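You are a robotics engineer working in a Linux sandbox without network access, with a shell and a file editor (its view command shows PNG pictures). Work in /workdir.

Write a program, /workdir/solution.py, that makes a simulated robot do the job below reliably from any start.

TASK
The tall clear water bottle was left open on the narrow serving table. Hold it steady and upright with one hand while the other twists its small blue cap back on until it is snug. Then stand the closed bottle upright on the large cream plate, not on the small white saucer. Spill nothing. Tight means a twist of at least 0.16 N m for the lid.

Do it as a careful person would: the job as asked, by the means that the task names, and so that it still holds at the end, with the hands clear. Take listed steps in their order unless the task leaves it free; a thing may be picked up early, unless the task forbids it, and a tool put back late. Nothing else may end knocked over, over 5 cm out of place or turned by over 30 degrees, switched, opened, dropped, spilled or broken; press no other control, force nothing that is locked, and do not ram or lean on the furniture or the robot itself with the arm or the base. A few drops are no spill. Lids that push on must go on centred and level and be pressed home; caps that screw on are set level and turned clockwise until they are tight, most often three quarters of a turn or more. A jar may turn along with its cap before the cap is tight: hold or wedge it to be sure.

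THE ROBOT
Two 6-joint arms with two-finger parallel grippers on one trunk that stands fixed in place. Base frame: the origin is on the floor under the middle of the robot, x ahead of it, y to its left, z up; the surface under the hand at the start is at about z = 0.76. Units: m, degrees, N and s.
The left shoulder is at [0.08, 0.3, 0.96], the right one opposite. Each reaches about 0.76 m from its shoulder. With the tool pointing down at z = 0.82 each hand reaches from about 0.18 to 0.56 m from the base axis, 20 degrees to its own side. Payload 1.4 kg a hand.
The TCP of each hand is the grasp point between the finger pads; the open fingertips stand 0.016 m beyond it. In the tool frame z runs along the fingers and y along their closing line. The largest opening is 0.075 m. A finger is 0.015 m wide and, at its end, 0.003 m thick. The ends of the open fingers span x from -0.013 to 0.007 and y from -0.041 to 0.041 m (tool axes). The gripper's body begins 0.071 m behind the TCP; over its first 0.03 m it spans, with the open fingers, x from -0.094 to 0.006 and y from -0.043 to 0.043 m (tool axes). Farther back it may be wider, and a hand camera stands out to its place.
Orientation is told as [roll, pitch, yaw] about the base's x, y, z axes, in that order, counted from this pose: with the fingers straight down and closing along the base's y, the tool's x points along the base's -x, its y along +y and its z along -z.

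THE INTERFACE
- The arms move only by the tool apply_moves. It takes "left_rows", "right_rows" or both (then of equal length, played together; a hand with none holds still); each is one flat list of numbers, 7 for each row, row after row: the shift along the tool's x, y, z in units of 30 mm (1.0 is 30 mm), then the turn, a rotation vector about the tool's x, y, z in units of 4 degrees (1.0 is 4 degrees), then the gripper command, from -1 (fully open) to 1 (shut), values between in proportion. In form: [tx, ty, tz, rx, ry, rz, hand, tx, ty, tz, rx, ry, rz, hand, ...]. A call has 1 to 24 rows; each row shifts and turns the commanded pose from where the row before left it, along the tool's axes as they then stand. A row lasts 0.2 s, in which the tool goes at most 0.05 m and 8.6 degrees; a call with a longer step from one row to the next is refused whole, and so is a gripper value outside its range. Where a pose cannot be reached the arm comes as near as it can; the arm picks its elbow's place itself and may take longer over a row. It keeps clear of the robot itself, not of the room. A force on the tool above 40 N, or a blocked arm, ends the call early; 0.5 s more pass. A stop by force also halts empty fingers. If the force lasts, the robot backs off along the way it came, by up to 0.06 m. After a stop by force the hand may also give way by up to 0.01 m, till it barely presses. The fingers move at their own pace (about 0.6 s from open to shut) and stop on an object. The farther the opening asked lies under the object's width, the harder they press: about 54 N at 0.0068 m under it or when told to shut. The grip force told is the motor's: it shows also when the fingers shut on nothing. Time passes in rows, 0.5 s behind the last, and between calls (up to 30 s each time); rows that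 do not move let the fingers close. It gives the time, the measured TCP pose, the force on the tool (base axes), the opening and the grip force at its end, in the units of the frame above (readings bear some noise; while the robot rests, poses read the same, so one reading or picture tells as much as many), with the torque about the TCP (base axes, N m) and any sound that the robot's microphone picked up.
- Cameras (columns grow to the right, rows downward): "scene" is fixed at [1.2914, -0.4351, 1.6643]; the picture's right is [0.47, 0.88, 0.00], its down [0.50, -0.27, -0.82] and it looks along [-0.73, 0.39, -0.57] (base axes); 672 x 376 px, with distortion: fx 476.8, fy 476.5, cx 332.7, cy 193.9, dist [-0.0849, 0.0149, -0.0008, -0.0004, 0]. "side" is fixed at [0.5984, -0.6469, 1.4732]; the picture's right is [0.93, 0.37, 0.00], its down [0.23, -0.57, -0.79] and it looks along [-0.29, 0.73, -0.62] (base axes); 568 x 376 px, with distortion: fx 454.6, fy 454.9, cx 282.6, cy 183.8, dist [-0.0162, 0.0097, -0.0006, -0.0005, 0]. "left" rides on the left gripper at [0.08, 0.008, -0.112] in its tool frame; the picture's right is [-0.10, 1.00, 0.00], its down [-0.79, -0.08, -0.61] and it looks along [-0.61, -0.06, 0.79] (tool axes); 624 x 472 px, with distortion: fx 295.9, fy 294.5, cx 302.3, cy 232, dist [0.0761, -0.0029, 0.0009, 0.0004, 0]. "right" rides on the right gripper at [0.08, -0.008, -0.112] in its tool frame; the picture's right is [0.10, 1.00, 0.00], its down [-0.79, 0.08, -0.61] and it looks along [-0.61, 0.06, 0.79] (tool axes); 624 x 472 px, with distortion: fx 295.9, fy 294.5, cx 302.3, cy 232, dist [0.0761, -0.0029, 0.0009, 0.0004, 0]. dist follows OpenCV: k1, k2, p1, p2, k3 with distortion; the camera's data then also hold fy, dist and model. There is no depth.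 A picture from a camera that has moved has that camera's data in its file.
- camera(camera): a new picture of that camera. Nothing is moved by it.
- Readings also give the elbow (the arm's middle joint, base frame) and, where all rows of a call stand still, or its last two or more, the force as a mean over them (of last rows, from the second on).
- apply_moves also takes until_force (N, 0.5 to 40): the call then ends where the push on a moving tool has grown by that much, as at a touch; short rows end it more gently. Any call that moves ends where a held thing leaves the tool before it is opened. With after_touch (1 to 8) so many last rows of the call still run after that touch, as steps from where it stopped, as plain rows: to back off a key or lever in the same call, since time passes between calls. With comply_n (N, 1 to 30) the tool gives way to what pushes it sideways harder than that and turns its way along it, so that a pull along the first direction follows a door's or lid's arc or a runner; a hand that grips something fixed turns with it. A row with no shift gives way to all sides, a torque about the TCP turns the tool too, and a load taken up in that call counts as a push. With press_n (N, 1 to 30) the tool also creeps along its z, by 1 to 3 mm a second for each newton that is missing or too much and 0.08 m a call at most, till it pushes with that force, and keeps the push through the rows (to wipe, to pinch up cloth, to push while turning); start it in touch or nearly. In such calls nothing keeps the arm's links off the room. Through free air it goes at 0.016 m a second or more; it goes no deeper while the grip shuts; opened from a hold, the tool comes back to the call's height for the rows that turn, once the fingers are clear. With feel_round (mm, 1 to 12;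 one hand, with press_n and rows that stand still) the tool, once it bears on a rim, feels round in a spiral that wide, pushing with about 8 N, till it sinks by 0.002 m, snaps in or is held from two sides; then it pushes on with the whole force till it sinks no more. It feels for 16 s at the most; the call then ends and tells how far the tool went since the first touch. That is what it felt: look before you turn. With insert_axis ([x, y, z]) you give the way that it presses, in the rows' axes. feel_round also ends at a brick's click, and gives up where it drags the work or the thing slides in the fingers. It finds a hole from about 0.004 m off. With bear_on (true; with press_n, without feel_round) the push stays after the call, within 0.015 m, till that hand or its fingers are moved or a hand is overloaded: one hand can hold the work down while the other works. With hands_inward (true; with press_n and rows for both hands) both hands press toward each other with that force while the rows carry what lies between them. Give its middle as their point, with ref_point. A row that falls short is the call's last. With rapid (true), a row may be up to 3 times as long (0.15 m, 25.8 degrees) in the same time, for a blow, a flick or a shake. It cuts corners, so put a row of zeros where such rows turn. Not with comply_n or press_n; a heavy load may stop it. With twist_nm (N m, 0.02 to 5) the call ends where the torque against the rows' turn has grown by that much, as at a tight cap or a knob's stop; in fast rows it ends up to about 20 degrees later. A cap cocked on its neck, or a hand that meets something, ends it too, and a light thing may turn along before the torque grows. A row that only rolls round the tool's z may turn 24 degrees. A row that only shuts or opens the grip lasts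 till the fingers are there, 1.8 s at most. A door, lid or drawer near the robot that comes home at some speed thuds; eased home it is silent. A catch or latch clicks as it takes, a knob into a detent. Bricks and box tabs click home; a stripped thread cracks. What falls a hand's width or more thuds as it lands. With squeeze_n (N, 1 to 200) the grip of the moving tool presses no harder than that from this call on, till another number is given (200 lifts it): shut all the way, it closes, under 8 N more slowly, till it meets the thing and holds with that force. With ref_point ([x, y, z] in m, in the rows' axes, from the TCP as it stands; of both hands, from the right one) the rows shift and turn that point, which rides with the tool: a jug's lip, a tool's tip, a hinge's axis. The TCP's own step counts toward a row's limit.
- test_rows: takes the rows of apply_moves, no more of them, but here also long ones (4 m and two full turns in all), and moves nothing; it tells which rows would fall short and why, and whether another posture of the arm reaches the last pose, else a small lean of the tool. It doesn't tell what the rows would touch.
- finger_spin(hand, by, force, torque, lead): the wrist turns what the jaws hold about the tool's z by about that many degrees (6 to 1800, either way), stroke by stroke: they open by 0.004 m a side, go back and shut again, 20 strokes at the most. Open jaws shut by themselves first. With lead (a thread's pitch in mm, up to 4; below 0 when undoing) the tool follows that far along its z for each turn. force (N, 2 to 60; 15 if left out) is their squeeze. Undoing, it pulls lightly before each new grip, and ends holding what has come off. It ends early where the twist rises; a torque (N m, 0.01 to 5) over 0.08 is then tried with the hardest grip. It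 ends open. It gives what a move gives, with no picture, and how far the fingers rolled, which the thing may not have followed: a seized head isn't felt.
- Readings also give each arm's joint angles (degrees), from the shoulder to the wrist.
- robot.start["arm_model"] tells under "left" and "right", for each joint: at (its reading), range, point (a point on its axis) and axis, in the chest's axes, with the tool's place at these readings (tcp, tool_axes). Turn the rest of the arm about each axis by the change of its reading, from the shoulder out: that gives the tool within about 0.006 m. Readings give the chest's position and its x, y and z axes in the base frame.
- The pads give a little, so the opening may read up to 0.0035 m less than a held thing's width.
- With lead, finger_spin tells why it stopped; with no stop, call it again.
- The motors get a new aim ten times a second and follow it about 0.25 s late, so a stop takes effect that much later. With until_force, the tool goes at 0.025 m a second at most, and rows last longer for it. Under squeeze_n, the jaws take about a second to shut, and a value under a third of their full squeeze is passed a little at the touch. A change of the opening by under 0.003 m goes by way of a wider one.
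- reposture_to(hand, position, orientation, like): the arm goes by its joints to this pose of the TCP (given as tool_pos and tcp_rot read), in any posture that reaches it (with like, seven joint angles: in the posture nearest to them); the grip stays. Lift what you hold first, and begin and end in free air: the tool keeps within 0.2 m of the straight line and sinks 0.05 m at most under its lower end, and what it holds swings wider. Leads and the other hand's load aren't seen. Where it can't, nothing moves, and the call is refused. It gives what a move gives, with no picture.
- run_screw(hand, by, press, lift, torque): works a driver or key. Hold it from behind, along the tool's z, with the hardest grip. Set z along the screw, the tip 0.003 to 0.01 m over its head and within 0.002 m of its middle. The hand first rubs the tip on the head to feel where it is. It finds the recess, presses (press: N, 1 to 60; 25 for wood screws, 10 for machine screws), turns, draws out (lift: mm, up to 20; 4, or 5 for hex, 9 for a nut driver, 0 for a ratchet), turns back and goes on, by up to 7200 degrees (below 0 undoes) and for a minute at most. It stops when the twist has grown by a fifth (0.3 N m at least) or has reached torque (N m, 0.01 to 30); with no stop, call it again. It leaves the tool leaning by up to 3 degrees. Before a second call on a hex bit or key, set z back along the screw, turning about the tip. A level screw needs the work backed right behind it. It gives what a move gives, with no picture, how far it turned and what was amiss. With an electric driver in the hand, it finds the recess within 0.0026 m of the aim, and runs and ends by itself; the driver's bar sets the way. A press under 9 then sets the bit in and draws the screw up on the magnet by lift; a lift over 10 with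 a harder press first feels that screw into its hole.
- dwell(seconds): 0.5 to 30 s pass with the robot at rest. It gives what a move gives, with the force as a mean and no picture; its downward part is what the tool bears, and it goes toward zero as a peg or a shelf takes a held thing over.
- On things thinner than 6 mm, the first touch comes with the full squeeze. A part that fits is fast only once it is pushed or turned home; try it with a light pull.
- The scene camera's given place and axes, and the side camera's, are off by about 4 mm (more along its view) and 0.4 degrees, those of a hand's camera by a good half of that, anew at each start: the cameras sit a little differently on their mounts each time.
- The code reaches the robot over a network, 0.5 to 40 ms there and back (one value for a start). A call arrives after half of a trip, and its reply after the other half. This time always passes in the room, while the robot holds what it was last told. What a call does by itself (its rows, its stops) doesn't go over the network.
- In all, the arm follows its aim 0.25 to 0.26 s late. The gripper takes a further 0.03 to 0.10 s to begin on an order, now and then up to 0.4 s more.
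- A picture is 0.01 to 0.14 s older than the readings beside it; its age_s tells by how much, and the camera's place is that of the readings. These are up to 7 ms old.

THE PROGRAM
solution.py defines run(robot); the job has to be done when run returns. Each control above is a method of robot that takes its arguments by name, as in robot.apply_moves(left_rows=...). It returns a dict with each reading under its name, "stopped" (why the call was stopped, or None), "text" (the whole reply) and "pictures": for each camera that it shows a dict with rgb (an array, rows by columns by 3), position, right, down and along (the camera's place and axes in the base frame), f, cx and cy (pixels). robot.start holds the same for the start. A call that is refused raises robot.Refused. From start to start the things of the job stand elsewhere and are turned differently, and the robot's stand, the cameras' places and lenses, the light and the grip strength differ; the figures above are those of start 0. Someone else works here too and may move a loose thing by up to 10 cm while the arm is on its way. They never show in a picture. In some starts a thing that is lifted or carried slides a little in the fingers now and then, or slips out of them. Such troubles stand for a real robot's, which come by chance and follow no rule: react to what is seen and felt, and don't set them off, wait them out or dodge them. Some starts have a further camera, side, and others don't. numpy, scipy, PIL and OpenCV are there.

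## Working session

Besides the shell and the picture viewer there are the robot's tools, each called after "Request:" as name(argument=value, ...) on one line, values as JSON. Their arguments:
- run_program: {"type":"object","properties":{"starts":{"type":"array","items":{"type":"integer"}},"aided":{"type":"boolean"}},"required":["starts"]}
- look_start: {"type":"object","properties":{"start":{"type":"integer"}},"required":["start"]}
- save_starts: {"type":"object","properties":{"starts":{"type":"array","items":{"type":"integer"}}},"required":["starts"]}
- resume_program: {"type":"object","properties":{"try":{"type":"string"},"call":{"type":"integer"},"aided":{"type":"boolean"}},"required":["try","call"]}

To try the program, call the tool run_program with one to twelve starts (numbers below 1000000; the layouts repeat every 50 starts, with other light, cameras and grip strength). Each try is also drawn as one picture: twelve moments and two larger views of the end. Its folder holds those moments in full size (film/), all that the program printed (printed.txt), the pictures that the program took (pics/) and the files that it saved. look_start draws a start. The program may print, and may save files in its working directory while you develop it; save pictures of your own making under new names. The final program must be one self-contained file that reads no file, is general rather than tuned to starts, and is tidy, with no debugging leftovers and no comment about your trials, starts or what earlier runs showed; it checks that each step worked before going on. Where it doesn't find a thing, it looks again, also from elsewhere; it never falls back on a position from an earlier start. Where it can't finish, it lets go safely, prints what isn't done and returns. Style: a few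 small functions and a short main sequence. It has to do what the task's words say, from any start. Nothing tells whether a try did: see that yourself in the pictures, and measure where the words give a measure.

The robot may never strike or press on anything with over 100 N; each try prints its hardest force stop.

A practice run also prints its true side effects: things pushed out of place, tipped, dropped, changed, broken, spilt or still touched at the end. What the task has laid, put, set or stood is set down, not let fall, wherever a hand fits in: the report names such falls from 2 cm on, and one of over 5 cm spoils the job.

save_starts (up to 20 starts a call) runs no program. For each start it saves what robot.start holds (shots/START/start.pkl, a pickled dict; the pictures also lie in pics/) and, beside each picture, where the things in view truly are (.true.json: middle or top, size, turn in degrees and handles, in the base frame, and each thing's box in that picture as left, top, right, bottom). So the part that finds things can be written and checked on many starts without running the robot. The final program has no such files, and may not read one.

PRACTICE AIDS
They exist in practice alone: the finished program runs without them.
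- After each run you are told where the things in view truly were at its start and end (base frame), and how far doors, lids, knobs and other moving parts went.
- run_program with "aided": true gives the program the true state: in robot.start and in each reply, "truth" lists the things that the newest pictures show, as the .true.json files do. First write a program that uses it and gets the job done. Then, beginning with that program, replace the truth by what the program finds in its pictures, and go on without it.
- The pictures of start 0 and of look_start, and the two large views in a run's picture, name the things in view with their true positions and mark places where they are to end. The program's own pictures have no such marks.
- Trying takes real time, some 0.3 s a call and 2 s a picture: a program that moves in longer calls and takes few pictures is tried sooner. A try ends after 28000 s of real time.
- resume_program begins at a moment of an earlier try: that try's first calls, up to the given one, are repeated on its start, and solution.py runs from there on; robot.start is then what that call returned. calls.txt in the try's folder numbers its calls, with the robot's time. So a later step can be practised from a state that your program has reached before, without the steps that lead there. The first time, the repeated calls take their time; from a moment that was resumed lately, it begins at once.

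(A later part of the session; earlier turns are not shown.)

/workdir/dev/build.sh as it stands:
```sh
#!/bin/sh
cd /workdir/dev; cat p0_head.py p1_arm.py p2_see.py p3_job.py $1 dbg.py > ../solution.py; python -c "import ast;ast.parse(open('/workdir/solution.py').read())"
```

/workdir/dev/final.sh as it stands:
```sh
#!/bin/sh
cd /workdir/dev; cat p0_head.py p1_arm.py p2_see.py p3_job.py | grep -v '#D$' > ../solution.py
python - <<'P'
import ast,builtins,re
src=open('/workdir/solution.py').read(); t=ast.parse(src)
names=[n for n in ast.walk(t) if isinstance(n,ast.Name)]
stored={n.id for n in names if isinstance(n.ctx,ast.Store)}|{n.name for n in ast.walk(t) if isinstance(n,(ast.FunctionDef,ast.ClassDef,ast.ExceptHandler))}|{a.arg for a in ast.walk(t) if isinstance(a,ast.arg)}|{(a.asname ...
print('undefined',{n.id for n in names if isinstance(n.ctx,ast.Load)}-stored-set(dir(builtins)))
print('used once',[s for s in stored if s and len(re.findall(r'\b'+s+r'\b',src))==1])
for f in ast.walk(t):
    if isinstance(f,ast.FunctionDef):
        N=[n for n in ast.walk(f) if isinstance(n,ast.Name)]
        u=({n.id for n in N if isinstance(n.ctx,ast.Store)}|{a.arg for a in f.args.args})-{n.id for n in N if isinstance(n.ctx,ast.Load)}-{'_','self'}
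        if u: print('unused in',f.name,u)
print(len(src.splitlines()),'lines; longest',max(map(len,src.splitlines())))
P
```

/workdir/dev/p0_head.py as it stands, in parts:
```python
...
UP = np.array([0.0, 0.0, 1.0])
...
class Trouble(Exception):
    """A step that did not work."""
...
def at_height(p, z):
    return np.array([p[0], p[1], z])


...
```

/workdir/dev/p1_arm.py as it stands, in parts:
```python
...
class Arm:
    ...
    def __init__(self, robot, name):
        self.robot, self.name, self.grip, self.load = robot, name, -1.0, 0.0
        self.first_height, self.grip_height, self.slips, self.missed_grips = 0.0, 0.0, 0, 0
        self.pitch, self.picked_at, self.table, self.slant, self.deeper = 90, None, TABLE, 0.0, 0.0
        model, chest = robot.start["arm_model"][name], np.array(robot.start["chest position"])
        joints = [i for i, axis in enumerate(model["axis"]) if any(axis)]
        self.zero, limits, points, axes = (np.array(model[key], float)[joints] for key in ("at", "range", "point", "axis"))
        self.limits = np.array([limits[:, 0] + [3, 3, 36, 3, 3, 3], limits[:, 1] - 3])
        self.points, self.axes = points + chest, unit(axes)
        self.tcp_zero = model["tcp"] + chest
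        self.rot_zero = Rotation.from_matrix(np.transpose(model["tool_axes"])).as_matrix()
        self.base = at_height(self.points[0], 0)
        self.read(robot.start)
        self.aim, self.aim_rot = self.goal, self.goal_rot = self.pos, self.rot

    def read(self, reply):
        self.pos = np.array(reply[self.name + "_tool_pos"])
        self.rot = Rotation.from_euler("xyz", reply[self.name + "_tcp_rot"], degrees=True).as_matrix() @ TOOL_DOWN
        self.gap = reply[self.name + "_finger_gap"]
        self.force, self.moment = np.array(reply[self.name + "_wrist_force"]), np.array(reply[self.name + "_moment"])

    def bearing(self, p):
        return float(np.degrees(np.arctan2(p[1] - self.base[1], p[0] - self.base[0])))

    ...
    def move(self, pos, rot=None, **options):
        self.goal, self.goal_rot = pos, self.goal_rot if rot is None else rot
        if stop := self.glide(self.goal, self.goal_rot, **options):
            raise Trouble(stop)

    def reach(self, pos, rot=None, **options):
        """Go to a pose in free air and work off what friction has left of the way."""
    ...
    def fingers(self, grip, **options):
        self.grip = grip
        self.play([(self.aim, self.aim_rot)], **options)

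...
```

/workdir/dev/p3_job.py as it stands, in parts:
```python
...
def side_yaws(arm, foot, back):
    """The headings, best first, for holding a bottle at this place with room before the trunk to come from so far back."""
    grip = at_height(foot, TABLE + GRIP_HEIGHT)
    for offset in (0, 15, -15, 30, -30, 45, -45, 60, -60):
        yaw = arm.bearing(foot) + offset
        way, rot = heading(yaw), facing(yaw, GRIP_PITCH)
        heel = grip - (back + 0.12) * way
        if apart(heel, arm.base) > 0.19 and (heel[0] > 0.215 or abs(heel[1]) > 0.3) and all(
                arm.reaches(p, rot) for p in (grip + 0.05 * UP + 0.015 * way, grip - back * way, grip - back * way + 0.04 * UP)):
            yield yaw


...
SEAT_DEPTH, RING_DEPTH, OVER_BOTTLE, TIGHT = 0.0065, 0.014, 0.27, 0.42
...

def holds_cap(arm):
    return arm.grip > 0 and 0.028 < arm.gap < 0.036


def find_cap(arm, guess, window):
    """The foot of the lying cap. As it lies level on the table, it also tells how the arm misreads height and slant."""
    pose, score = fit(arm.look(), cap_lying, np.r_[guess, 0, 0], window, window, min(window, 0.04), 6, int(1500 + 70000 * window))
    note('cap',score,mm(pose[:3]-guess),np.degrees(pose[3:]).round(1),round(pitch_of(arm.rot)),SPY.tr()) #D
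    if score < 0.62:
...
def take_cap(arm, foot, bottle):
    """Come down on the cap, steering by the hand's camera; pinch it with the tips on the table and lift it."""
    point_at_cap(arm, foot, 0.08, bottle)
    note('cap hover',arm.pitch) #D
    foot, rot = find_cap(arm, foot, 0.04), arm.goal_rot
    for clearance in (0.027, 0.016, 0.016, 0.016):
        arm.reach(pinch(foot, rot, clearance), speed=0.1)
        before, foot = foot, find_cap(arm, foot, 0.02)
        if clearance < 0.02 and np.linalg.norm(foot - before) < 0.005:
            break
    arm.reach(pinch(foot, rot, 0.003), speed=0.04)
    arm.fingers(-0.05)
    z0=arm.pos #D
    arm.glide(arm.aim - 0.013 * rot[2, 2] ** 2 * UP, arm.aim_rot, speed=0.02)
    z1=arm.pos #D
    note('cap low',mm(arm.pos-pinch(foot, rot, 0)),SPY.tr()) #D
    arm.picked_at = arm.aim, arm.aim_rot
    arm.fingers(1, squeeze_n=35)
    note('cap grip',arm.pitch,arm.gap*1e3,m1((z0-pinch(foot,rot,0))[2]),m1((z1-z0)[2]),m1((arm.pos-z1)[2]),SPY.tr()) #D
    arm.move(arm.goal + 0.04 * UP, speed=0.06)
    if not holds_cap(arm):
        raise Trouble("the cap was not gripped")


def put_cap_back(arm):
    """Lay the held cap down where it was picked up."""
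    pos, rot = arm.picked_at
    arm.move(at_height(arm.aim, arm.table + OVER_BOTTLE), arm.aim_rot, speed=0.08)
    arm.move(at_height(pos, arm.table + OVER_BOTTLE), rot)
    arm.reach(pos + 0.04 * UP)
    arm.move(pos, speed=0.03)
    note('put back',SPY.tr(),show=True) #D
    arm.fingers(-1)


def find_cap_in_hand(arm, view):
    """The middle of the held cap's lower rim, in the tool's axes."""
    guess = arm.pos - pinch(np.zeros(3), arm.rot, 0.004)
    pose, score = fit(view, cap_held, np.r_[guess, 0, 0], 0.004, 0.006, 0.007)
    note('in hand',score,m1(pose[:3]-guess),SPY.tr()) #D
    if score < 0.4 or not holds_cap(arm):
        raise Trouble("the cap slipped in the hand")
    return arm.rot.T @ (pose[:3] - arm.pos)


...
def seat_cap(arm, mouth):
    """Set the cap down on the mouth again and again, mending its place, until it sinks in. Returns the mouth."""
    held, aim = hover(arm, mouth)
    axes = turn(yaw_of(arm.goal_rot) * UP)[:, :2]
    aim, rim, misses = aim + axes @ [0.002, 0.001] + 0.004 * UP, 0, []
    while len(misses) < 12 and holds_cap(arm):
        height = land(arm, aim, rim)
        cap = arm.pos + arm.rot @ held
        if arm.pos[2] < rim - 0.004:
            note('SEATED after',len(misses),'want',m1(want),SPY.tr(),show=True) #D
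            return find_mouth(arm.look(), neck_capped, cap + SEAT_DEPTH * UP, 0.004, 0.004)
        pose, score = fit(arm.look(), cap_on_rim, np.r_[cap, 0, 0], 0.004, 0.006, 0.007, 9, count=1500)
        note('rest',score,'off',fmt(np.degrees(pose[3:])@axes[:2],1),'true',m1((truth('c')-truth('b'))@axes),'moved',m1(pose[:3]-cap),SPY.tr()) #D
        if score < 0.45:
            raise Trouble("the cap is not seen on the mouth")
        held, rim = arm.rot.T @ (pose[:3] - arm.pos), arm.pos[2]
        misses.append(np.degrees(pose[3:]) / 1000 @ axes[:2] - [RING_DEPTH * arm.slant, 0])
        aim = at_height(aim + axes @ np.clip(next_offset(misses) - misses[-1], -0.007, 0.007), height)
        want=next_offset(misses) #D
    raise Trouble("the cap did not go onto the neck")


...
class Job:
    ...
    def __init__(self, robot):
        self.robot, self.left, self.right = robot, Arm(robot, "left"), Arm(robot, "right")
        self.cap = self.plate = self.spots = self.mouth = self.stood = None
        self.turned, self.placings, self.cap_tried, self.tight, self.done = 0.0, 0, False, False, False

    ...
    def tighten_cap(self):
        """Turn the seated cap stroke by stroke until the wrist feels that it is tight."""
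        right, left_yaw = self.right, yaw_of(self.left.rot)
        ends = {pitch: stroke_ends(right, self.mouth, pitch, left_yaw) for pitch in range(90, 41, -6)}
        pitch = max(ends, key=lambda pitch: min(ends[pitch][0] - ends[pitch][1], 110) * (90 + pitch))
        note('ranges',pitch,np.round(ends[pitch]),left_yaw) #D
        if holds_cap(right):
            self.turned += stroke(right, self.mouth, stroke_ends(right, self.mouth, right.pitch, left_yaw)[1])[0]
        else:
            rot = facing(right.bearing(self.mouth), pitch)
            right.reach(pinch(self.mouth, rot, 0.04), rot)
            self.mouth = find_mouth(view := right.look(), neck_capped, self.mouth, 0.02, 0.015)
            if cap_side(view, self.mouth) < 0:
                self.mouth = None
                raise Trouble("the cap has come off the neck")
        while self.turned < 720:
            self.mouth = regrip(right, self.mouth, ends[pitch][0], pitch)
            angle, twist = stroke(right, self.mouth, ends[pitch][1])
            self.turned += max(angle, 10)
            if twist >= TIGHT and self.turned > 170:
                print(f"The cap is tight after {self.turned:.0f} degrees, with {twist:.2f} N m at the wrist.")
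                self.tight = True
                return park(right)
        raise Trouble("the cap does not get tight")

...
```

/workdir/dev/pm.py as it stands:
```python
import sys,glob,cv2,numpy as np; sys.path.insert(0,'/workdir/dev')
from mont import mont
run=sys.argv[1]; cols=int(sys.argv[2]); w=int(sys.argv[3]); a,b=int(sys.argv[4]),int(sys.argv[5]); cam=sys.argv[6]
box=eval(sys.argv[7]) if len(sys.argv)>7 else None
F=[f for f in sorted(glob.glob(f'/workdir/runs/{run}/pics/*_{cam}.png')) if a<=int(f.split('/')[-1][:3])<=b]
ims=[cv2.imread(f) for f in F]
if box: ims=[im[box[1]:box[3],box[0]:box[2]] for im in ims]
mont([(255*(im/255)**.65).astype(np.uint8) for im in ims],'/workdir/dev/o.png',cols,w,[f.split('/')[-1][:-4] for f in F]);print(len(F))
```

```bash
cd /workdir/dev; mkdir -p bak14; cp p0_head.py p1_arm.py p2_see.py p3_job.py bak14/; sed -n 286,308p p3_job.py; python3 - <<'E'
def sub(s,a,b):
    assert s.count(a)==1,(a,s.count(a)); return s.replace(a,b)
s=open('p1_arm.py').read()
s=sub(s,'''self.first_height, self.grip_height, self.slips, self.missed_grips = 0.0, 0.0, 0, 0''','''self.first_height, self.grip_height, self.slips, self.missed_grips, self.sense = 0.0, 0.0, 0, 0, 1''')
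open('p1_arm.py','w').write(s)
s=open('p3_job.py').read()
s=sub(s,'''yaw = arm.bearing(foot) + offset''','''yaw = arm.bearing(foot) + arm.sense * offset''')
s=sub(s,'''        self.cap = self.plate = self.spots = self.mouth = self.stood = None
''','''        self.left.sense = -1  # until the cap is tight, the left hand prefers headings that leave the right camera's view free
        self.cap = self.plate = self.spots = self.mouth = self.stood = None
''')
s=sub(s,'''                self.tight = True
''','''                self.tight, self.left.sense = True, 1
''')
s=sub(s,'''def holds_cap(arm):
    return arm.grip > 0 and 0.028 < arm.gap < 0.036
''','''def holds_cap(arm):
    """Whether the cap is between the fingers at all."""
    return arm.grip > 0 and 0.008 < arm.gap < 0.04


def holds_cap_well(arm):
    return arm.grip > 0 and 0.028 < arm.gap < 0.036
''')
s=sub(s,'''    arm.move(arm.goal + 0.04 * UP, speed=0.06)
''','''    if not holds_cap_well(arm):
        arm.fingers(-1)
    arm.move(arm.goal + 0.04 * UP, speed=0.06)
''')
s=sub(s,'''    if not holds_cap(arm):
        raise Trouble("the cap was not gripped")''','''    if not holds_cap_well(arm):
        raise Trouble("the cap was not gripped well")''')
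s=sub(s,'''if score < 0.4 or not holds_cap(arm):''','''if score < 0.4 or not holds_cap_well(arm):''')
s=sub(s,'''while len(misses) < 12 and holds_cap(arm):''','''while len(misses) < 12 and holds_cap_well(arm):''')
s=sub(s,'''    if not holds_cap(arm):
        raise Trouble("the cap was not gripped again")''','''    if not holds_cap_well(arm):
        raise Trouble("the cap was not gripped again")''')
s=sub(s,'''    arm.move(at_height(arm.aim, arm.table + OVER_BOTTLE), arm.aim_rot, speed=0.08)
    arm.move(at_height(pos, arm.table + OVER_BOTTLE), rot)
    arm.reach(pos + 0.04 * UP)
''','''    if np.linalg.norm(arm.aim - pos) > 0.08:
        arm.move(at_height(arm.aim, arm.table + OVER_BOTTLE), arm.aim_rot, speed=0.08)
        arm.move(at_height(pos, arm.table + OVER_BOTTLE), rot)
    arm.reach(pos + 0.04 * UP, rot)
''')
open('p3_job.py','w').write(s)
E
cat > x_poor.py <<'E'

import sys
_well, _seen = holds_cap_well, []
def holds_cap_well(arm):
    who = sys._getframe(1).f_code.co_name
    _seen.append(who)
    if (who, _seen.count(who)) in (('take_cap', 1), ('take_cap', 4), ('find_cap_in_hand', 2)):
        print('forced poor grip in', who, arm.gap)
        return False
    return _well(arm)
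E
./build.sh x_poor.py
```

```text
    z0=arm.pos #D
    arm.glide(arm.aim - 0.013 * rot[2, 2] ** 2 * UP, arm.aim_rot, speed=0.02)
    z1=arm.pos #D
    note('cap low',mm(arm.pos-pinch(foot, rot, 0)),SPY.tr()) #D
    arm.picked_at = arm.aim, arm.aim_rot
    arm.fingers(1, squeeze_n=35)
    note('cap grip',arm.pitch,arm.gap*1e3,m1((z0-pinch(foot,rot,0))[2]),m1((z1-z0)[2]),m1((arm.pos-z1)[2]),SPY.tr()) #D
    arm.move(arm.goal + 0.04 * UP, speed=0.06)
    if not holds_cap(arm):
        raise Trouble("the cap was not gripped")


def put_cap_back(arm):
    """Lay the held cap down where it was picked up."""
    pos, rot = arm.picked_at
    arm.move(at_height(arm.aim, arm.table + OVER_BOTTLE), arm.aim_rot, speed=0.08)
    arm.move(at_height(pos, arm.table + OVER_BOTTLE), rot)
    arm.reach(pos + 0.04 * UP)
    arm.move(pos, speed=0.03)
    note('put back',SPY.tr(),show=True) #D
    arm.fingers(-1)
```

Request:
run_program(starts=[10004,10046,9013,6003], aided=true)

```text
start 10004: the program ran to its end; ended at 386 s after 348 calls; force stops 0; side effects: none; picture: runs/102_start10004/film.png
truly, at the start (base frame, m): water bottle middle [0.545, -0.158, 0.866], turned -19.0 degrees; side plate middle [0.447, 0.268, 0.77], turned -80.0 degrees; lid middle [0.53, -0.246, 0.766], turned -90.0 degrees
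truly, at the end (base frame, m): water bottle middle [0.439, 0.267, 0.873], turned 47.0 degrees; side plate middle [0.447, 0.268, 0.77], turned -80.0 degrees; lid middle [0.439, 0.267, 0.976], turned 86.0 degrees
forced poor grip in take_cap 0.0298
Trouble: the cap was not gripped well
forced poor grip in take_cap 0.0293
Trouble: the cap was not gripped well
[102 p28] put back B[488,-97,867]t1 C[533,-252,767]t0y-90
forced poor grip in find_cap_in_hand 0.0303
Trouble: the cap slipped in the hand
[141 p35] put back B[488,-97,867]t0 C[535,-253,767]t0y-90
[197 p47] SEATED after 4 want [0.8,0.0] B[488,-97,867]t0 C[488,-97,973]t0y-70
The cap is tight after 280 degrees, with 0.48 N m at the wrist.
Done: the closed bottle stands on the plate.

start 10046: the program ran to its end; ended at 470 s after 390 calls; force stops 0; side effects: none; picture: runs/102_start10046/film.png
truly, at the start (base frame, m): water bottle middle [0.467, 0.014, 0.866], turned -110.0 degrees; side plate middle [0.124, 0.58, 0.77], turned -2.0 degrees; lid middle [0.617, 0.062, 0.766], turned -45.0 degrees; cloth napkin middle [0.759, 0.405, 0.768]; paper tissue middle [0.533, 0.69, 0.763]
truly, at the end (base frame, m): water bottle middle [0.142, 0.568, 0.873], turned 74.0 degrees; side plate middle [0.124, 0.58, 0.77], turned -2.0 degrees; lid middle [0.142, 0.568, 0.976], turned -107.0 degrees
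[40 p12] SLID 70 37.6 B[453,23,868]t7 C[617,62,766]t0y-45
Trouble: the bottle slipped in the hand
[65 p18] SLID 66 43.3 B[449,23,868]t7 C[617,62,766]t0y-45
Trouble: the bottle slipped in the hand
forced poor grip in take_cap 0.0302
Trouble: the cap was not gripped well
forced poor grip in take_cap 0.0303
Trouble: the cap was not gripped well
[163 p41] put back B[398,108,867]t1 C[620,60,768]t0y-45
forced poor grip in find_cap_in_hand 0.0302
Trouble: the cap slipped in the hand
[204 p48] put back B[398,108,867]t1 C[620,66,767]t1y-45
[263 p58] SEATED after 2 want [0.8,0.0] B[399,108,867]t1 C[400,108,973]t1y-29
The cap is tight after 268 degrees, with 0.49 N m at the wrist.
[335 p69] RESYNC right [-8,5,-1]
[376 p90] TEXT let_go ['left hand out of reach, approached as fa']
[382 p91] RESYNC left [-3,6,13]
Done: the closed bottle stands on the plate.

start 9013: the program ran to its end; ended at 455 s after 377 calls; force stops 0; side effects: none; picture: runs/102_start9013/film.png
truly, at the start (base frame, m): water bottle middle [0.29, 0.161, 0.866], turned 62.0 degrees; side plate middle [0.041, 0.595, 0.77], turned -178.0 degrees; lid middle [0.52, 0.088, 0.766], turned -45.0 degrees; cloth napkin middle [0.724, 0.369, 0.768]; paper tissue middle [0.498, 0.655, 0.763]
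truly, at the end (base frame, m): water bottle middle [0.049, 0.589, 0.873], turned -117.0 degrees; side plate middle [0.041, 0.595, 0.77], turned -178.0 degrees; lid middle [0.049, 0.589, 0.976], turned -91.0 degrees
forced poor grip in take_cap 0.0304
Trouble: the cap was not gripped well
forced poor grip in take_cap 0.0303
Trouble: the cap was not gripped well
[142 p35] put back B[384,158,866]t0 C[523,85,767]t0y-44
forced poor grip in find_cap_in_hand 0.0304
Trouble: the cap slipped in the hand
[182 p42] put back B[384,158,866]t0 C[523,89,767]t0y-42
[236 p52] SEATED after 2 want [0.8,0.0] B[385,158,867]t1 C[386,157,973]t1y-26
The cap is tight after 273 degrees, with 0.53 N m at the wrist.
[340 p76] watch 0.81 9.1 0.0 true 12.1
[356 p84] watch 0.94 17.4 9.1 true 20.7
Done: the closed bottle stands on the plate.

start 6003: the program ran to its end; ended at 388 s after 332 calls; force stops 0; side effects: none; picture: runs/102_start6003/film.png
truly, at the start (base frame, m): water bottle middle [0.526, -0.334, 0.866], turned -32.0 degrees; side plate middle [0.442, 0.163, 0.77], turned 81.0 degrees; lid middle [0.48, -0.46, 0.766], turned -90.0 degrees
truly, at the end (base frame, m): water bottle middle [0.457, 0.169, 0.873], turned 67.0 degrees; side plate middle [0.442, 0.163, 0.77], turned 82.0 degrees; lid middle [0.457, 0.169, 0.976], turned 101.0 degrees
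forced poor grip in take_cap 0.0305
Trouble: the cap was not gripped well
forced poor grip in take_cap 0.0296
Trouble: the cap was not gripped well
[144 p38] put back B[447,-143,867]t1 C[480,-459,767]t1y-90
forced poor grip in find_cap_in_hand 0.0306
Trouble: the cap slipped in the hand
[182 p45] put back B[447,-144,867]t1 C[480,-463,767]t0y-89
[237 p55] SEATED after 2 want [0.8,0.0] B[447,-144,867]t0 C[447,-143,973]t0y-47
The cap is tight after 278 degrees, with 0.52 N m at the wrist.
Done: the closed bottle stands on the plate.
```

```bash
cd /workdir/dev; ./final.sh; cp ../solution.py final_v7.py; diff final_v6.py final_v7.py
```

```text
undefined set()
used once []
1072 lines; longest 131
66c66
<         self.first_height, self.grip_height, self.slips, self.missed_grips = 0.0, 0.0, 0, 0
---
>         self.first_height, self.grip_height, self.slips, self.missed_grips, self.sense = 0.0, 0.0, 0, 0, 1
477c477
<         yaw = arm.bearing(foot) + offset
---
>         yaw = arm.bearing(foot) + arm.sense * offset
644a645,649
>     """Whether the cap is between the fingers at all."""
>     return arm.grip > 0 and 0.008 < arm.gap < 0.04
> 
> 
> def holds_cap_well(arm):
690a696,697
>     if not holds_cap_well(arm):
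>         arm.fingers(-1)
692,693c699,700
<     if not holds_cap(arm):
<         raise Trouble("the cap was not gripped")
---
>     if not holds_cap_well(arm):
>         raise Trouble("the cap was not gripped well")
699,701c706,709
<     arm.move(at_height(arm.aim, arm.table + OVER_BOTTLE), arm.aim_rot, speed=0.08)
<     arm.move(at_height(pos, arm.table + OVER_BOTTLE), rot)
<     arm.reach(pos + 0.04 * UP)
---
>     if np.linalg.norm(arm.aim - pos) > 0.08:
>         arm.move(at_height(arm.aim, arm.table + OVER_BOTTLE), arm.aim_rot, speed=0.08)
>         arm.move(at_height(pos, arm.table + OVER_BOTTLE), rot)
>     arm.reach(pos + 0.04 * UP, rot)
710c718
<     if score < 0.4 or not holds_cap(arm):
---
>     if score < 0.4 or not holds_cap_well(arm):
776c784
<     while len(misses) < 12 and holds_cap(arm):
---
>     while len(misses) < 12 and holds_cap_well(arm):
843c851
<     if not holds_cap(arm):
---
>     if not holds_cap_well(arm):
854a863
>         self.left.sense = -1  # until the cap is tight, the left hand prefers headings that leave the right camera's view free
961c970
<                 self.tight = True
---
>                 self.tight, self.left.sense = True, 1
```

Request:
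run_program(starts=[11013,11046,11024,11049,11004,11041,11018,11021,11003,11032,11038,11023])

```text
start 11013: the program ran to its end; ended at 311 s after 275 calls; force stops 0; side effects: none; picture: runs/103_start11013/film.png
truly, at the start (base frame, m): water bottle middle [0.29, 0.161, 0.866], turned 62.0 degrees; side plate middle [0.041, 0.595, 0.77], turned -178.0 degrees; lid middle [0.52, 0.088, 0.766], turned -45.0 degrees; cloth napkin middle [0.724, 0.369, 0.768]; paper tissue middle [0.498, 0.655, 0.763]
truly, at the end (base frame, m): water bottle middle [0.045, 0.583, 0.873], turned -133.0 degrees; side plate middle [0.041, 0.595, 0.77], turned -178.0 degrees; lid middle [0.045, 0.583, 0.976], turned -105.0 degrees
The cap is tight after 270 degrees, with 0.42 N m at the wrist.
Done: the closed bottle stands on the plate.

start 11046: the program ran to its end; ended at 1085 s after 920 calls; force stops 0; side effects: none; picture: runs/103_start11046/film.png
truly, at the start (base frame, m): water bottle middle [0.467, 0.014, 0.866], turned -110.0 degrees; side plate middle [0.124, 0.58, 0.77], turned -2.0 degrees; lid middle [0.617, 0.062, 0.766], turned -45.0 degrees; cloth napkin middle [0.759, 0.405, 0.768]; paper tissue middle [0.533, 0.69, 0.763]
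truly, at the end (base frame, m): water bottle middle [0.148, 0.546, 0.874], turned 50.0 degrees; side plate middle [0.124, 0.58, 0.77], turned -2.0 degrees; lid middle [0.145, 0.55, 0.977], turned -149.0 degrees
Trouble: the cap did not go onto the neck
Trouble: the cap did not go onto the neck
Trouble: the cap did not go onto the neck
Trouble: the cap did not go onto the neck
Trouble: the cap did not go onto the neck
Trouble: the cap did not go onto the neck
The cap is tight after 295 degrees, with 0.46 N m at the wrist.
Done: the closed bottle stands on the plate.

start 11024: the program ran to its end; ended at 445 s after 521 calls; force stops 0; side effects: none; picture: runs/103_start11024/film.png
truly, at the start (base frame, m): water bottle middle [0.575, 0.04, 0.866], turned 93.0 degrees; side plate middle [0.364, 0.363, 0.77], turned 55.0 degrees; cloth napkin middle [0.724, 0.369, 0.768]; lid middle [0.669, -0.061, 0.766], turned -45.0 degrees; paper tissue middle [0.498, 0.655, 0.763]
truly, at the end (base frame, m): water bottle middle [0.364, 0.355, 0.873], turned 178.0 degrees; side plate middle [0.364, 0.363, 0.77], turned 55.0 degrees; lid middle [0.364, 0.355, 0.976], turned 151.0 degrees
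The cap is tight after 268 degrees, with 0.43 N m at the wrist.
Done: the closed bottle stands on the plate.

start 11049: the program ran to its end; ended at 336 s after 321 calls; force stops 0; side effects: none; picture: runs/103_start11049/film.png
truly, at the start (base frame, m): water bottle middle [0.524, -0.267, 0.866], turned -38.0 degrees; side plate middle [0.569, 0.377, 0.77], turned -44.0 degrees; lid middle [0.63, -0.229, 0.766], turned -90.0 degrees
truly, at the end (base frame, m): water bottle middle [0.588, 0.377, 0.873], turned 28.0 degrees; side plate middle [0.569, 0.377, 0.77], turned -44.0 degrees; lid middle [0.588, 0.377, 0.976], turned 61.0 degrees
The cap is tight after 273 degrees, with 0.48 N m at the wrist.
Done: the closed bottle stands on the plate.

start 11004: the program ran to its end; ended at 256 s after 238 calls; force stops 0; side effects: none; picture: runs/103_start11004/film.png
truly, at the start (base frame, m): water bottle middle [0.545, -0.158, 0.866], turned -19.0 degrees; side plate middle [0.447, 0.268, 0.77], turned -80.0 degrees; lid middle [0.53, -0.246, 0.766], turned -90.0 degrees
truly, at the end (base frame, m): water bottle middle [0.452, 0.262, 0.873], turned 38.0 degrees; side plate middle [0.447, 0.268, 0.77], turned -80.0 degrees; lid middle [0.452, 0.262, 0.976], turned 73.0 degrees
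The cap is tight after 272 degrees, with 0.51 N m at the wrist.
Done: the closed bottle stands on the plate.

start 11041: the program ran to its end; ended at 244 s after 206 calls; force stops 0; side effects: none; picture: runs/103_start11041/film.png
truly, at the start (base frame, m): water bottle middle [0.421, -0.32, 0.866], turned 132.0 degrees; side plate middle [0.465, 0.063, 0.77], turned -4.0 degrees; lid middle [0.48, -0.435, 0.766], turned -90.0 degrees
truly, at the end (base frame, m): water bottle middle [0.479, 0.068, 0.873], turned 172.0 degrees; side plate middle [0.465, 0.063, 0.77], turned -4.0 degrees; lid middle [0.479, 0.068, 0.976], turned 55.0 degrees
The cap is tight after 276 degrees, with 0.55 N m at the wrist.
Done: the closed bottle stands on the plate.

start 11018: the program ran to its end; ended at 281 s after 257 calls; force stops 0; side effects: none; picture: runs/103_start11018/film.png
truly, at the start (base frame, m): water bottle middle [0.532, -0.336, 0.866], turned 174.0 degrees; side plate middle [0.576, 0.184, 0.77], turned 154.0 degrees; lid middle [0.48, -0.483, 0.766], turned -90.0 degrees
truly, at the end (base frame, m): water bottle middle [0.58, 0.181, 0.873], turned -132.0 degrees; side plate middle [0.576, 0.184, 0.77], turned 154.0 degrees; lid middle [0.58, 0.181, 0.976], turned 74.0 degrees
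The cap is tight after 281 degrees, with 0.50 N m at the wrist.
Done: the closed bottle stands on the plate.

start 11021: the program ran to its end; ended at 272 s after 270 calls; force stops 0; side effects: none; picture: runs/103_start11021/film.png
truly, at the start (base frame, m): water bottle middle [0.505, -0.244, 0.866], turned -79.0 degrees; side plate middle [0.669, 0.359, 0.77], turned 48.0 degrees; lid middle [0.63, -0.28, 0.766], turned -90.0 degrees
truly, at the end (base frame, m): water bottle middle [0.659, 0.348, 0.873], turned -13.0 degrees; side plate middle [0.669, 0.359, 0.77], turned 48.0 degrees; lid middle [0.659, 0.348, 0.976], turned 73.0 degrees
The cap is tight after 269 degrees, with 0.58 N m at the wrist.
Done: the closed bottle stands on the plate.

start 11003: the program ran to its end; ended at 309 s after 285 calls; force stops 0; side effects: none; picture: runs/103_start11003/film.png
truly, at the start (base frame, m): water bottle middle [0.526, -0.334, 0.866], turned -32.0 degrees; side plate middle [0.442, 0.163, 0.77], turned 81.0 degrees; lid middle [0.48, -0.46, 0.766], turned -90.0 degrees
truly, at the end (base frame, m): water bottle middle [0.45, 0.169, 0.873], turned 21.0 degrees; side plate middle [0.442, 0.163, 0.77], turned 82.0 degrees; lid middle [0.45, 0.169, 0.976], turned 93.0 degrees
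The cap is tight after 273 degrees, with 0.43 N m at the wrist.
Done: the closed bottle stands on the plate.

start 11032: the program ran to its end; ended at 260 s after 242 calls; force stops 0; side effects: none; picture: runs/103_start11032/film.png
truly, at the start (base frame, m): water bottle middle [0.406, -0.194, 0.866], turned 73.0 degrees; side plate middle [0.403, 0.287, 0.77], turned 99.0 degrees; lid middle [0.446, -0.34, 0.766], turned -90.0 degrees; cloth napkin middle [0.823, -0.251, 0.768]
truly, at the end (base frame, m): water bottle middle [0.411, 0.293, 0.873], turned 177.0 degrees; side plate middle [0.403, 0.287, 0.77], turned 99.0 degrees; lid middle [0.411, 0.293, 0.976], turned 131.0 degrees
The cap is tight after 282 degrees, with 0.57 N m at the wrist.
Trouble: the bottle slipped in the hand
Done: the closed bottle stands on the plate.

start 11038: the program ran to its end; ended at 219 s after 188 calls; force stops 0; side effects: none; picture: runs/103_start11038/film.png
truly, at the start (base frame, m): water bottle middle [0.433, -0.15, 0.866], turned -57.0 degrees; side plate middle [0.436, 0.168, 0.77], turned 101.0 degrees; lid middle [0.43, -0.364, 0.766], turned -90.0 degrees; cloth napkin middle [0.773, -0.201, 0.768]
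truly, at the end (base frame, m): water bottle middle [0.459, 0.175, 0.873], turned 5.0 degrees; side plate middle [0.436, 0.168, 0.77], turned 101.0 degrees; lid middle [0.459, 0.175, 0.976], turned 93.0 degrees
The cap is tight after 273 degrees, with 0.45 N m at the wrist.
Done: the closed bottle stands on the plate.

start 11023: the program ran to its end; ended at 214 s after 197 calls; force stops 0; side effects: none; picture: runs/103_start11023/film.png
truly, at the start (base frame, m): water bottle middle [0.449, -0.122, 0.866], turned 168.0 degrees; side plate middle [0.491, 0.292, 0.77], turned 6.0 degrees; lid middle [0.541, -0.34, 0.766], turned -90.0 degrees; cloth napkin middle [0.823, -0.251, 0.768]
truly, at the end (base frame, m): water bottle middle [0.482, 0.286, 0.873], turned -146.0 degrees; side plate middle [0.491, 0.292, 0.77], turned 6.0 degrees; lid middle [0.482, 0.286, 0.976], turned 76.0 degrees
The cap is tight after 267 degrees, with 0.51 N m at the wrist.
Done: the closed bottle stands on the plate.
```

Request:
run_program(starts=[11014,11015,11017,11019,11020,11025,11027,11028,11030,11031,11033,11034])

```text
start 11014: the program ran to its end; ended at 200 s after 172 calls; force stops 0; side effects: none; picture: runs/104_start11014/film.png
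truly, at the start (base frame, m): water bottle middle [0.401, -0.205, 0.866], turned -147.0 degrees; side plate middle [0.495, 0.259, 0.77], turned 47.0 degrees; lid middle [0.48, -0.345, 0.766], turned -90.0 degrees
truly, at the end (base frame, m): water bottle middle [0.504, 0.26, 0.873], turned -105.0 degrees; side plate middle [0.495, 0.259, 0.77], turned 47.0 degrees; lid middle [0.504, 0.26, 0.976], turned 19.0 degrees
The cap is tight after 319 degrees, with 0.56 N m at the wrist.
Done: the closed bottle stands on the plate.

start 11015: the program ran to its end; ended at 228 s after 212 calls; force stops 0; side effects: none; picture: runs/104_start11015/film.png
truly, at the start (base frame, m): water bottle middle [0.502, -0.116, 0.866], turned -45.0 degrees; side plate middle [0.446, 0.283, 0.77], turned -88.0 degrees; lid middle [0.53, -0.349, 0.766], turned -90.0 degrees
truly, at the end (base frame, m): water bottle middle [0.453, 0.278, 0.873], turned 21.0 degrees; side plate middle [0.446, 0.283, 0.77], turned -88.0 degrees; lid middle [0.452, 0.278, 0.976], turned 95.0 degrees
The cap is tight after 281 degrees, with 0.59 N m at the wrist.
Done: the closed bottle stands on the plate.

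start 11017: the program ran to its end; ended at 222 s after 210 calls; force stops 0; side effects: none; picture: runs/104_start11017/film.png
truly, at the start (base frame, m): water bottle middle [0.486, -0.031, 0.866], turned 135.0 degrees; side plate middle [0.571, 0.304, 0.77], turned -169.0 degrees; lid middle [0.58, -0.201, 0.766], turned -90.0 degrees
truly, at the end (base frame, m): water bottle middle [0.561, 0.298, 0.873], turned 170.0 degrees; side plate middle [0.571, 0.304, 0.77], turned -169.0 degrees; lid middle [0.561, 0.298, 0.976], turned 54.0 degrees
The cap is tight after 273 degrees, with 0.45 N m at the wrist.
Done: the closed bottle stands on the plate.

start 11019: the program ran to its end; ended at 223 s after 192 calls; force stops 0; side effects: none; picture: runs/104_start11019/film.png
truly, at the start (base frame, m): water bottle middle [0.377, -0.164, 0.866], turned -88.0 degrees; side plate middle [0.471, 0.284, 0.77], turned 33.0 degrees; lid middle [0.48, -0.3, 0.766], turned -90.0 degrees; cloth napkin middle [0.823, -0.301, 0.768]
truly, at the end (base frame, m): water bottle middle [0.483, 0.282, 0.873], turned -29.0 degrees; side plate middle [0.471, 0.284, 0.77], turned 33.0 degrees; lid middle [0.483, 0.282, 0.976], turned 74.0 degrees
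The cap is tight after 270 degrees, with 0.44 N m at the wrist.
Done: the closed bottle stands on the plate.

start 11020: the program ran to its end; ended at 186 s after 166 calls; force stops 0; side effects: none; picture: runs/104_start11020/film.png
truly, at the start (base frame, m): water bottle middle [0.404, -0.115, 0.866], turned -135.0 degrees; side plate middle [0.526, 0.293, 0.77], turned -79.0 degrees; lid middle [0.48, -0.251, 0.766], turned -90.0 degrees; cloth napkin middle [0.823, -0.251, 0.768]
truly, at the end (base frame, m): water bottle middle [0.53, 0.285, 0.873], turned -85.0 degrees; side plate middle [0.526, 0.293, 0.77], turned -79.0 degrees; lid middle [0.53, 0.285, 0.976], turned 71.0 degrees
The cap is tight after 272 degrees, with 0.54 N m at the wrist.
Done: the closed bottle stands on the plate.

start 11025: the program ran to its end; ended at 318 s after 269 calls; force stops 0; side effects: none; picture: runs/104_start11025/film.png
truly, at the start (base frame, m): water bottle middle [0.549, -0.29, 0.866], turned -70.0 degrees; side plate middle [0.41, 0.31, 0.77], turned -177.0 degrees; lid middle [0.48, -0.347, 0.766], turned -90.0 degrees; cloth napkin middle [0.823, -0.301, 0.768]
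truly, at the end (base frame, m): water bottle middle [0.421, 0.313, 0.873], turned 40.0 degrees; side plate middle [0.41, 0.31, 0.77], turned -177.0 degrees; lid middle [0.421, 0.313, 0.976], turned 113.0 degrees
Trouble: the bottle slipped in the hand
The cap is tight after 272 degrees, with 0.57 N m at the wrist.
Done: the closed bottle stands on the plate.

start 11027: the program ran to its end; ended at 220 s after 208 calls; force stops 0; side effects: none; picture: runs/104_start11027/film.png
truly, at the start (base frame, m): water bottle middle [0.468, -0.13, 0.866], turned -60.0 degrees; side plate middle [0.545, 0.249, 0.77], turned -1.0 degrees; lid middle [0.55, -0.34, 0.766], turned -90.0 degrees; cloth napkin middle [0.823, -0.251, 0.768]
truly, at the end (base frame, m): water bottle middle [0.559, 0.247, 0.873], turned -21.0 degrees; side plate middle [0.545, 0.249, 0.77], turned -1.0 degrees; lid middle [0.559, 0.247, 0.976], turned 64.0 degrees
The cap is tight after 274 degrees, with 0.58 N m at the wrist.
Done: the closed bottle stands on the plate.

start 11028: the program ran to its end; ended at 288 s after 249 calls; force stops 0; side effects: none; picture: runs/104_start11028/film.png
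truly, at the start (base frame, m): water bottle middle [0.543, -0.504, 0.866], turned 117.0 degrees; side plate middle [0.457, 0.17, 0.77], turned -24.0 degrees; lid middle [0.48, -0.587, 0.766], turned -90.0 degrees
truly, at the end (base frame, m): water bottle middle [0.458, 0.164, 0.873], turned -138.0 degrees; side plate middle [0.457, 0.17, 0.77], turned -24.0 degrees; lid middle [0.458, 0.164, 0.976], turned 102.0 degrees
The cap is tight after 273 degrees, with 0.47 N m at the wrist.
Done: the closed bottle stands on the plate.

start 11030: the program ran to its end; ended at 252 s after 229 calls; force stops 0; side effects: none; picture: runs/104_start11030/film.png
truly, at the start (base frame, m): water bottle middle [0.529, -0.138, 0.866], turned -117.0 degrees; side plate middle [0.421, 0.246, 0.77], turned 117.0 degrees; lid middle [0.48, -0.307, 0.766], turned -90.0 degrees; cloth napkin middle [0.823, -0.251, 0.768]
truly, at the end (base frame, m): water bottle middle [0.422, 0.259, 0.873], turned -51.0 degrees; side plate middle [0.421, 0.246, 0.77], turned 117.0 degrees; lid middle [0.422, 0.259, 0.976], turned 94.0 degrees
The cap is tight after 276 degrees, with 0.50 N m at the wrist.
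Done: the closed bottle stands on the plate.

start 11031: the program ran to its end; ended at 200 s after 178 calls; force stops 0; side effects: none; picture: runs/104_start11031/film.png
truly, at the start (base frame, m): water bottle middle [0.446, -0.137, 0.866], turned 19.0 degrees; side plate middle [0.605, 0.228, 0.77], turned -151.0 degrees; lid middle [0.58, -0.292, 0.766], turned -90.0 degrees
truly, at the end (base frame, m): water bottle middle [0.613, 0.229, 0.873], turned 60.0 degrees; side plate middle [0.605, 0.228, 0.77], turned -151.0 degrees; lid middle [0.613, 0.229, 0.976], turned 63.0 degrees
The cap is tight after 275 degrees, with 0.52 N m at the wrist.
Done: the closed bottle stands on the plate.

start 11033: the program ran to its end; ended at 250 s after 233 calls; force stops 0; side effects: none; picture: runs/104_start11033/film.png
truly, at the start (base frame, m): water bottle middle [0.528, -0.107, 0.866], turned -36.0 degrees; side plate middle [0.46, 0.39, 0.77], turned -77.0 degrees; lid middle [0.48, -0.204, 0.766], turned -90.0 degrees; cloth napkin middle [0.823, -0.251, 0.768]
truly, at the end (base frame, m): water bottle middle [0.465, 0.392, 0.873], turned 47.0 degrees; side plate middle [0.46, 0.39, 0.77], turned -77.0 degrees; lid middle [0.465, 0.392, 0.976], turned 101.0 degrees
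The cap is tight after 272 degrees, with 0.54 N m at the wrist.
Done: the closed bottle stands on the plate.

start 11034: the program ran to its end; ended at 215 s after 206 calls; force stops 0; side effects: none; picture: runs/104_start11034/film.png
truly, at the start (base frame, m): water bottle middle [0.49, -0.083, 0.866], turned 107.0 degrees; side plate middle [0.528, 0.342, 0.77], turned -5.0 degrees; lid middle [0.48, -0.265, 0.766], turned -90.0 degrees; cloth napkin middle [0.823, -0.301, 0.768]
truly, at the end (base frame, m): water bottle middle [0.532, 0.34, 0.873], turned 154.0 degrees; side plate middle [0.528, 0.342, 0.77], turned -5.0 degrees; lid middle [0.532, 0.34, 0.976], turned 68.0 degrees
The cap is tight after 271 degrees, with 0.46 N m at the wrist.
Done: the closed bottle stands on the plate.
```

View /workdir/runs/103_start11046/film.png

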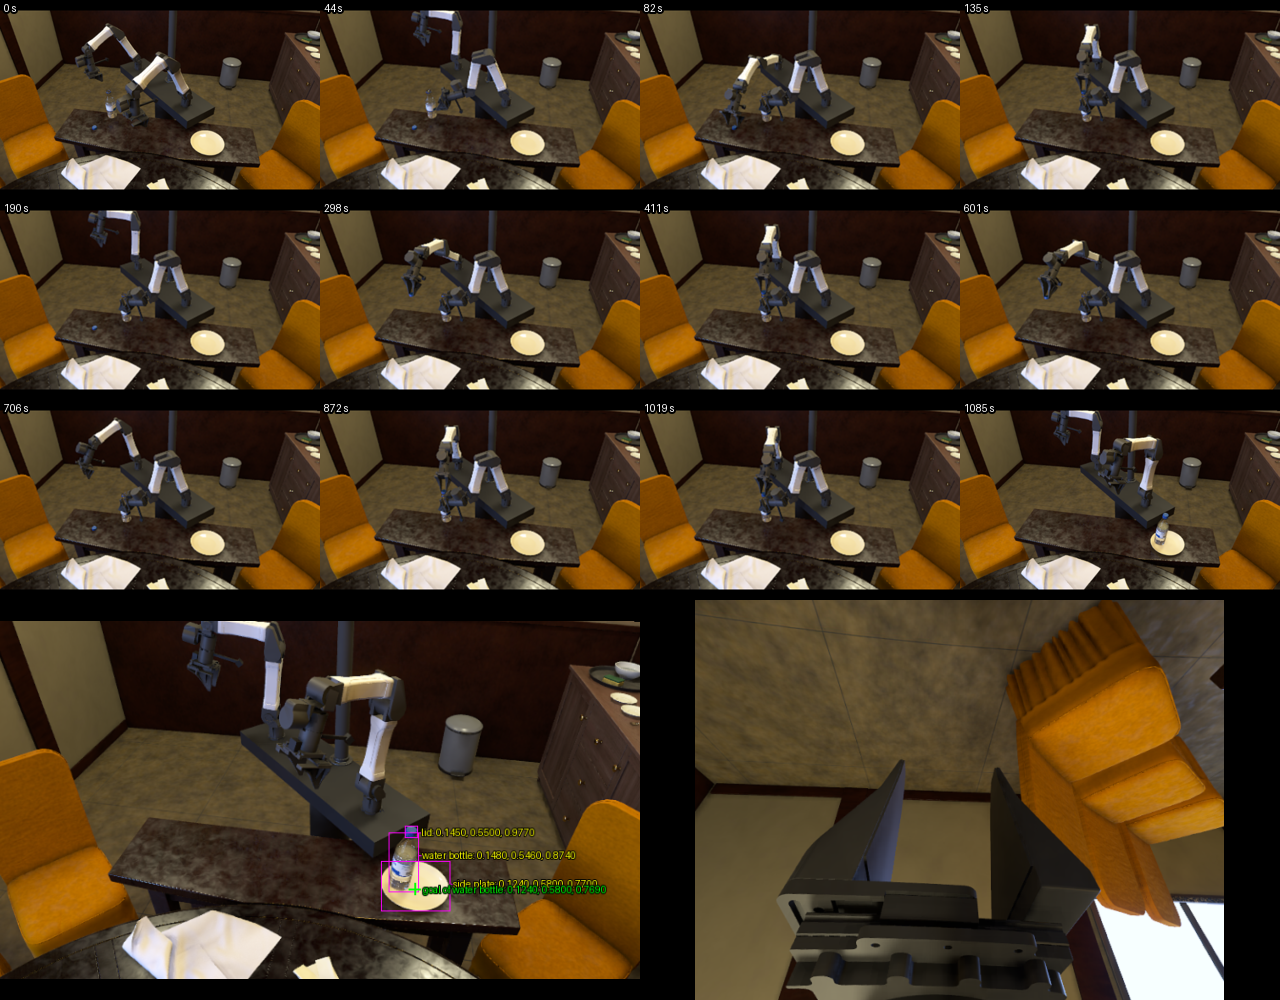

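```bash
cd /workdir/dev; ls ../runs/103_start11046/pics | grep .png | sort -n | tr '\n' ' '; python pm.py 103_start11046 5 380 80 165 right '(220,90,400,250)'; ./build.sh; grep -n -A28 'def seat_cap' p3_job.py | grep '#D'
```

```text
000_left.png 000_right.png 000_scene.png 000_side.png 008_scene.png 009_side.png 011_right.png 014_right.png 016_right.png 018_left.png 021_left.png 027_left.png 028_scene.png 029_side.png 031_left.png 035_left.png 038_left.png 044_left.png 049_left.png 056_left.png 059_left.png 061_left.png 063_left.png 066_left.png 073_right.png 076_right.png 080_right.png 086_right.png 099_right.png 100_right.png 105_right.png 110_right.png 118_right.png 124_right.png 129_right.png 135_right.png 138_right.png 143_right.png 149_right.png 153_right.png 158_right.png 163_right.png 168_right.png 173_right.png 192_right.png 194_right.png 199_right.png 203_right.png 214_right.png 215_right.png 221_right.png 225_right.png 233_right.png 238_right.png 242_right.png 247_right.png 251_right.png 255_right.png 261_right.png 265_right.png 269_right.png 273_right.png 278_right.png 282_right.png 298_right.png 300_right.png 306_right.png 311_right.png 323_right.png 324_right.png 329_right.png 334_right.png 342_right.png 348_right.png 352_right.png 356_right.png 359_right.png 366_right.png 370_right.png 375_right.png 379_right.png 384_right.png 388_right.png 392_right.png 409_right.png 412_right.png 416_right.png 421_right.png 431_right.png 432_right.png 436_right.png 440_right.png 446_right.png 449_right.png 454_right.png 459_right.png 465_right.png 469_right.png 474_right.png 478_right.png 482_right.png 487_right.png 491_right.png 495_right.png 512_right.png 514_right.png 519_right.png 522_right.png 534_right.png 535_right.png 540_right.png 544_right.png 552_right.png 556_right.png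 561_right.png 566_right.png 570_right.png 574_right.png 579_right.png 583_right.png 588_right.png 591_right.png 597_right.png 601_right.png 618_right.png 620_right.png 625_right.png 630_right.png 641_right.png 642_right.png 647_right.png 652_right.png 661_right.png 666_right.png 669_right.png 674_right.png 677_right.png 683_right.png 687_right.png 691_right.png 696_right.png 700_right.png 703_right.png 707_right.png 723_right.png 725_right.png 730_right.png 735_right.png 746_right.png 747_right.png 751_right.png 755_right.png 763_right.png 768_right.png 774_right.png 780_right.png 785_right.png 790_right.png 795_right.png 807_right.png 812_right.png 817_right.png 822_right.png 833_right.png 838_right.png 843_right.png 848_right.png 860_right.png 865_right.png 870_right.png 875_right.png 886_right.png 891_right.png 896_right.png 901_right.png 923_scene.png 924_side.png 926_left.png 928_left.png 930_left.png 932_left.png 934_left.png 936_left.png 938_left.png 940_left.png 942_left.png 944_left.png 946_left.png 948_left.png 950_left.png 952_left.png 954_left.png 956_left.png 958_left.png 960_left.png 962_left.png 963_scene.png 964_side.png 969_left.png 973_left.png 974_scene.png 975_side.png 16
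394-            note('SEATED after',len(misses),'want',m1(want),SPY.tr(),show=True) #D
397-        note('rest',score,'off',fmt(np.degrees(pose[3:])@axes[:2],1),'true',m1((truth('c')-truth('b'))@axes),'moved',m1(pose[:3]-cap),SPY.tr()) #D
403-        want=next_offset(misses) #D
```

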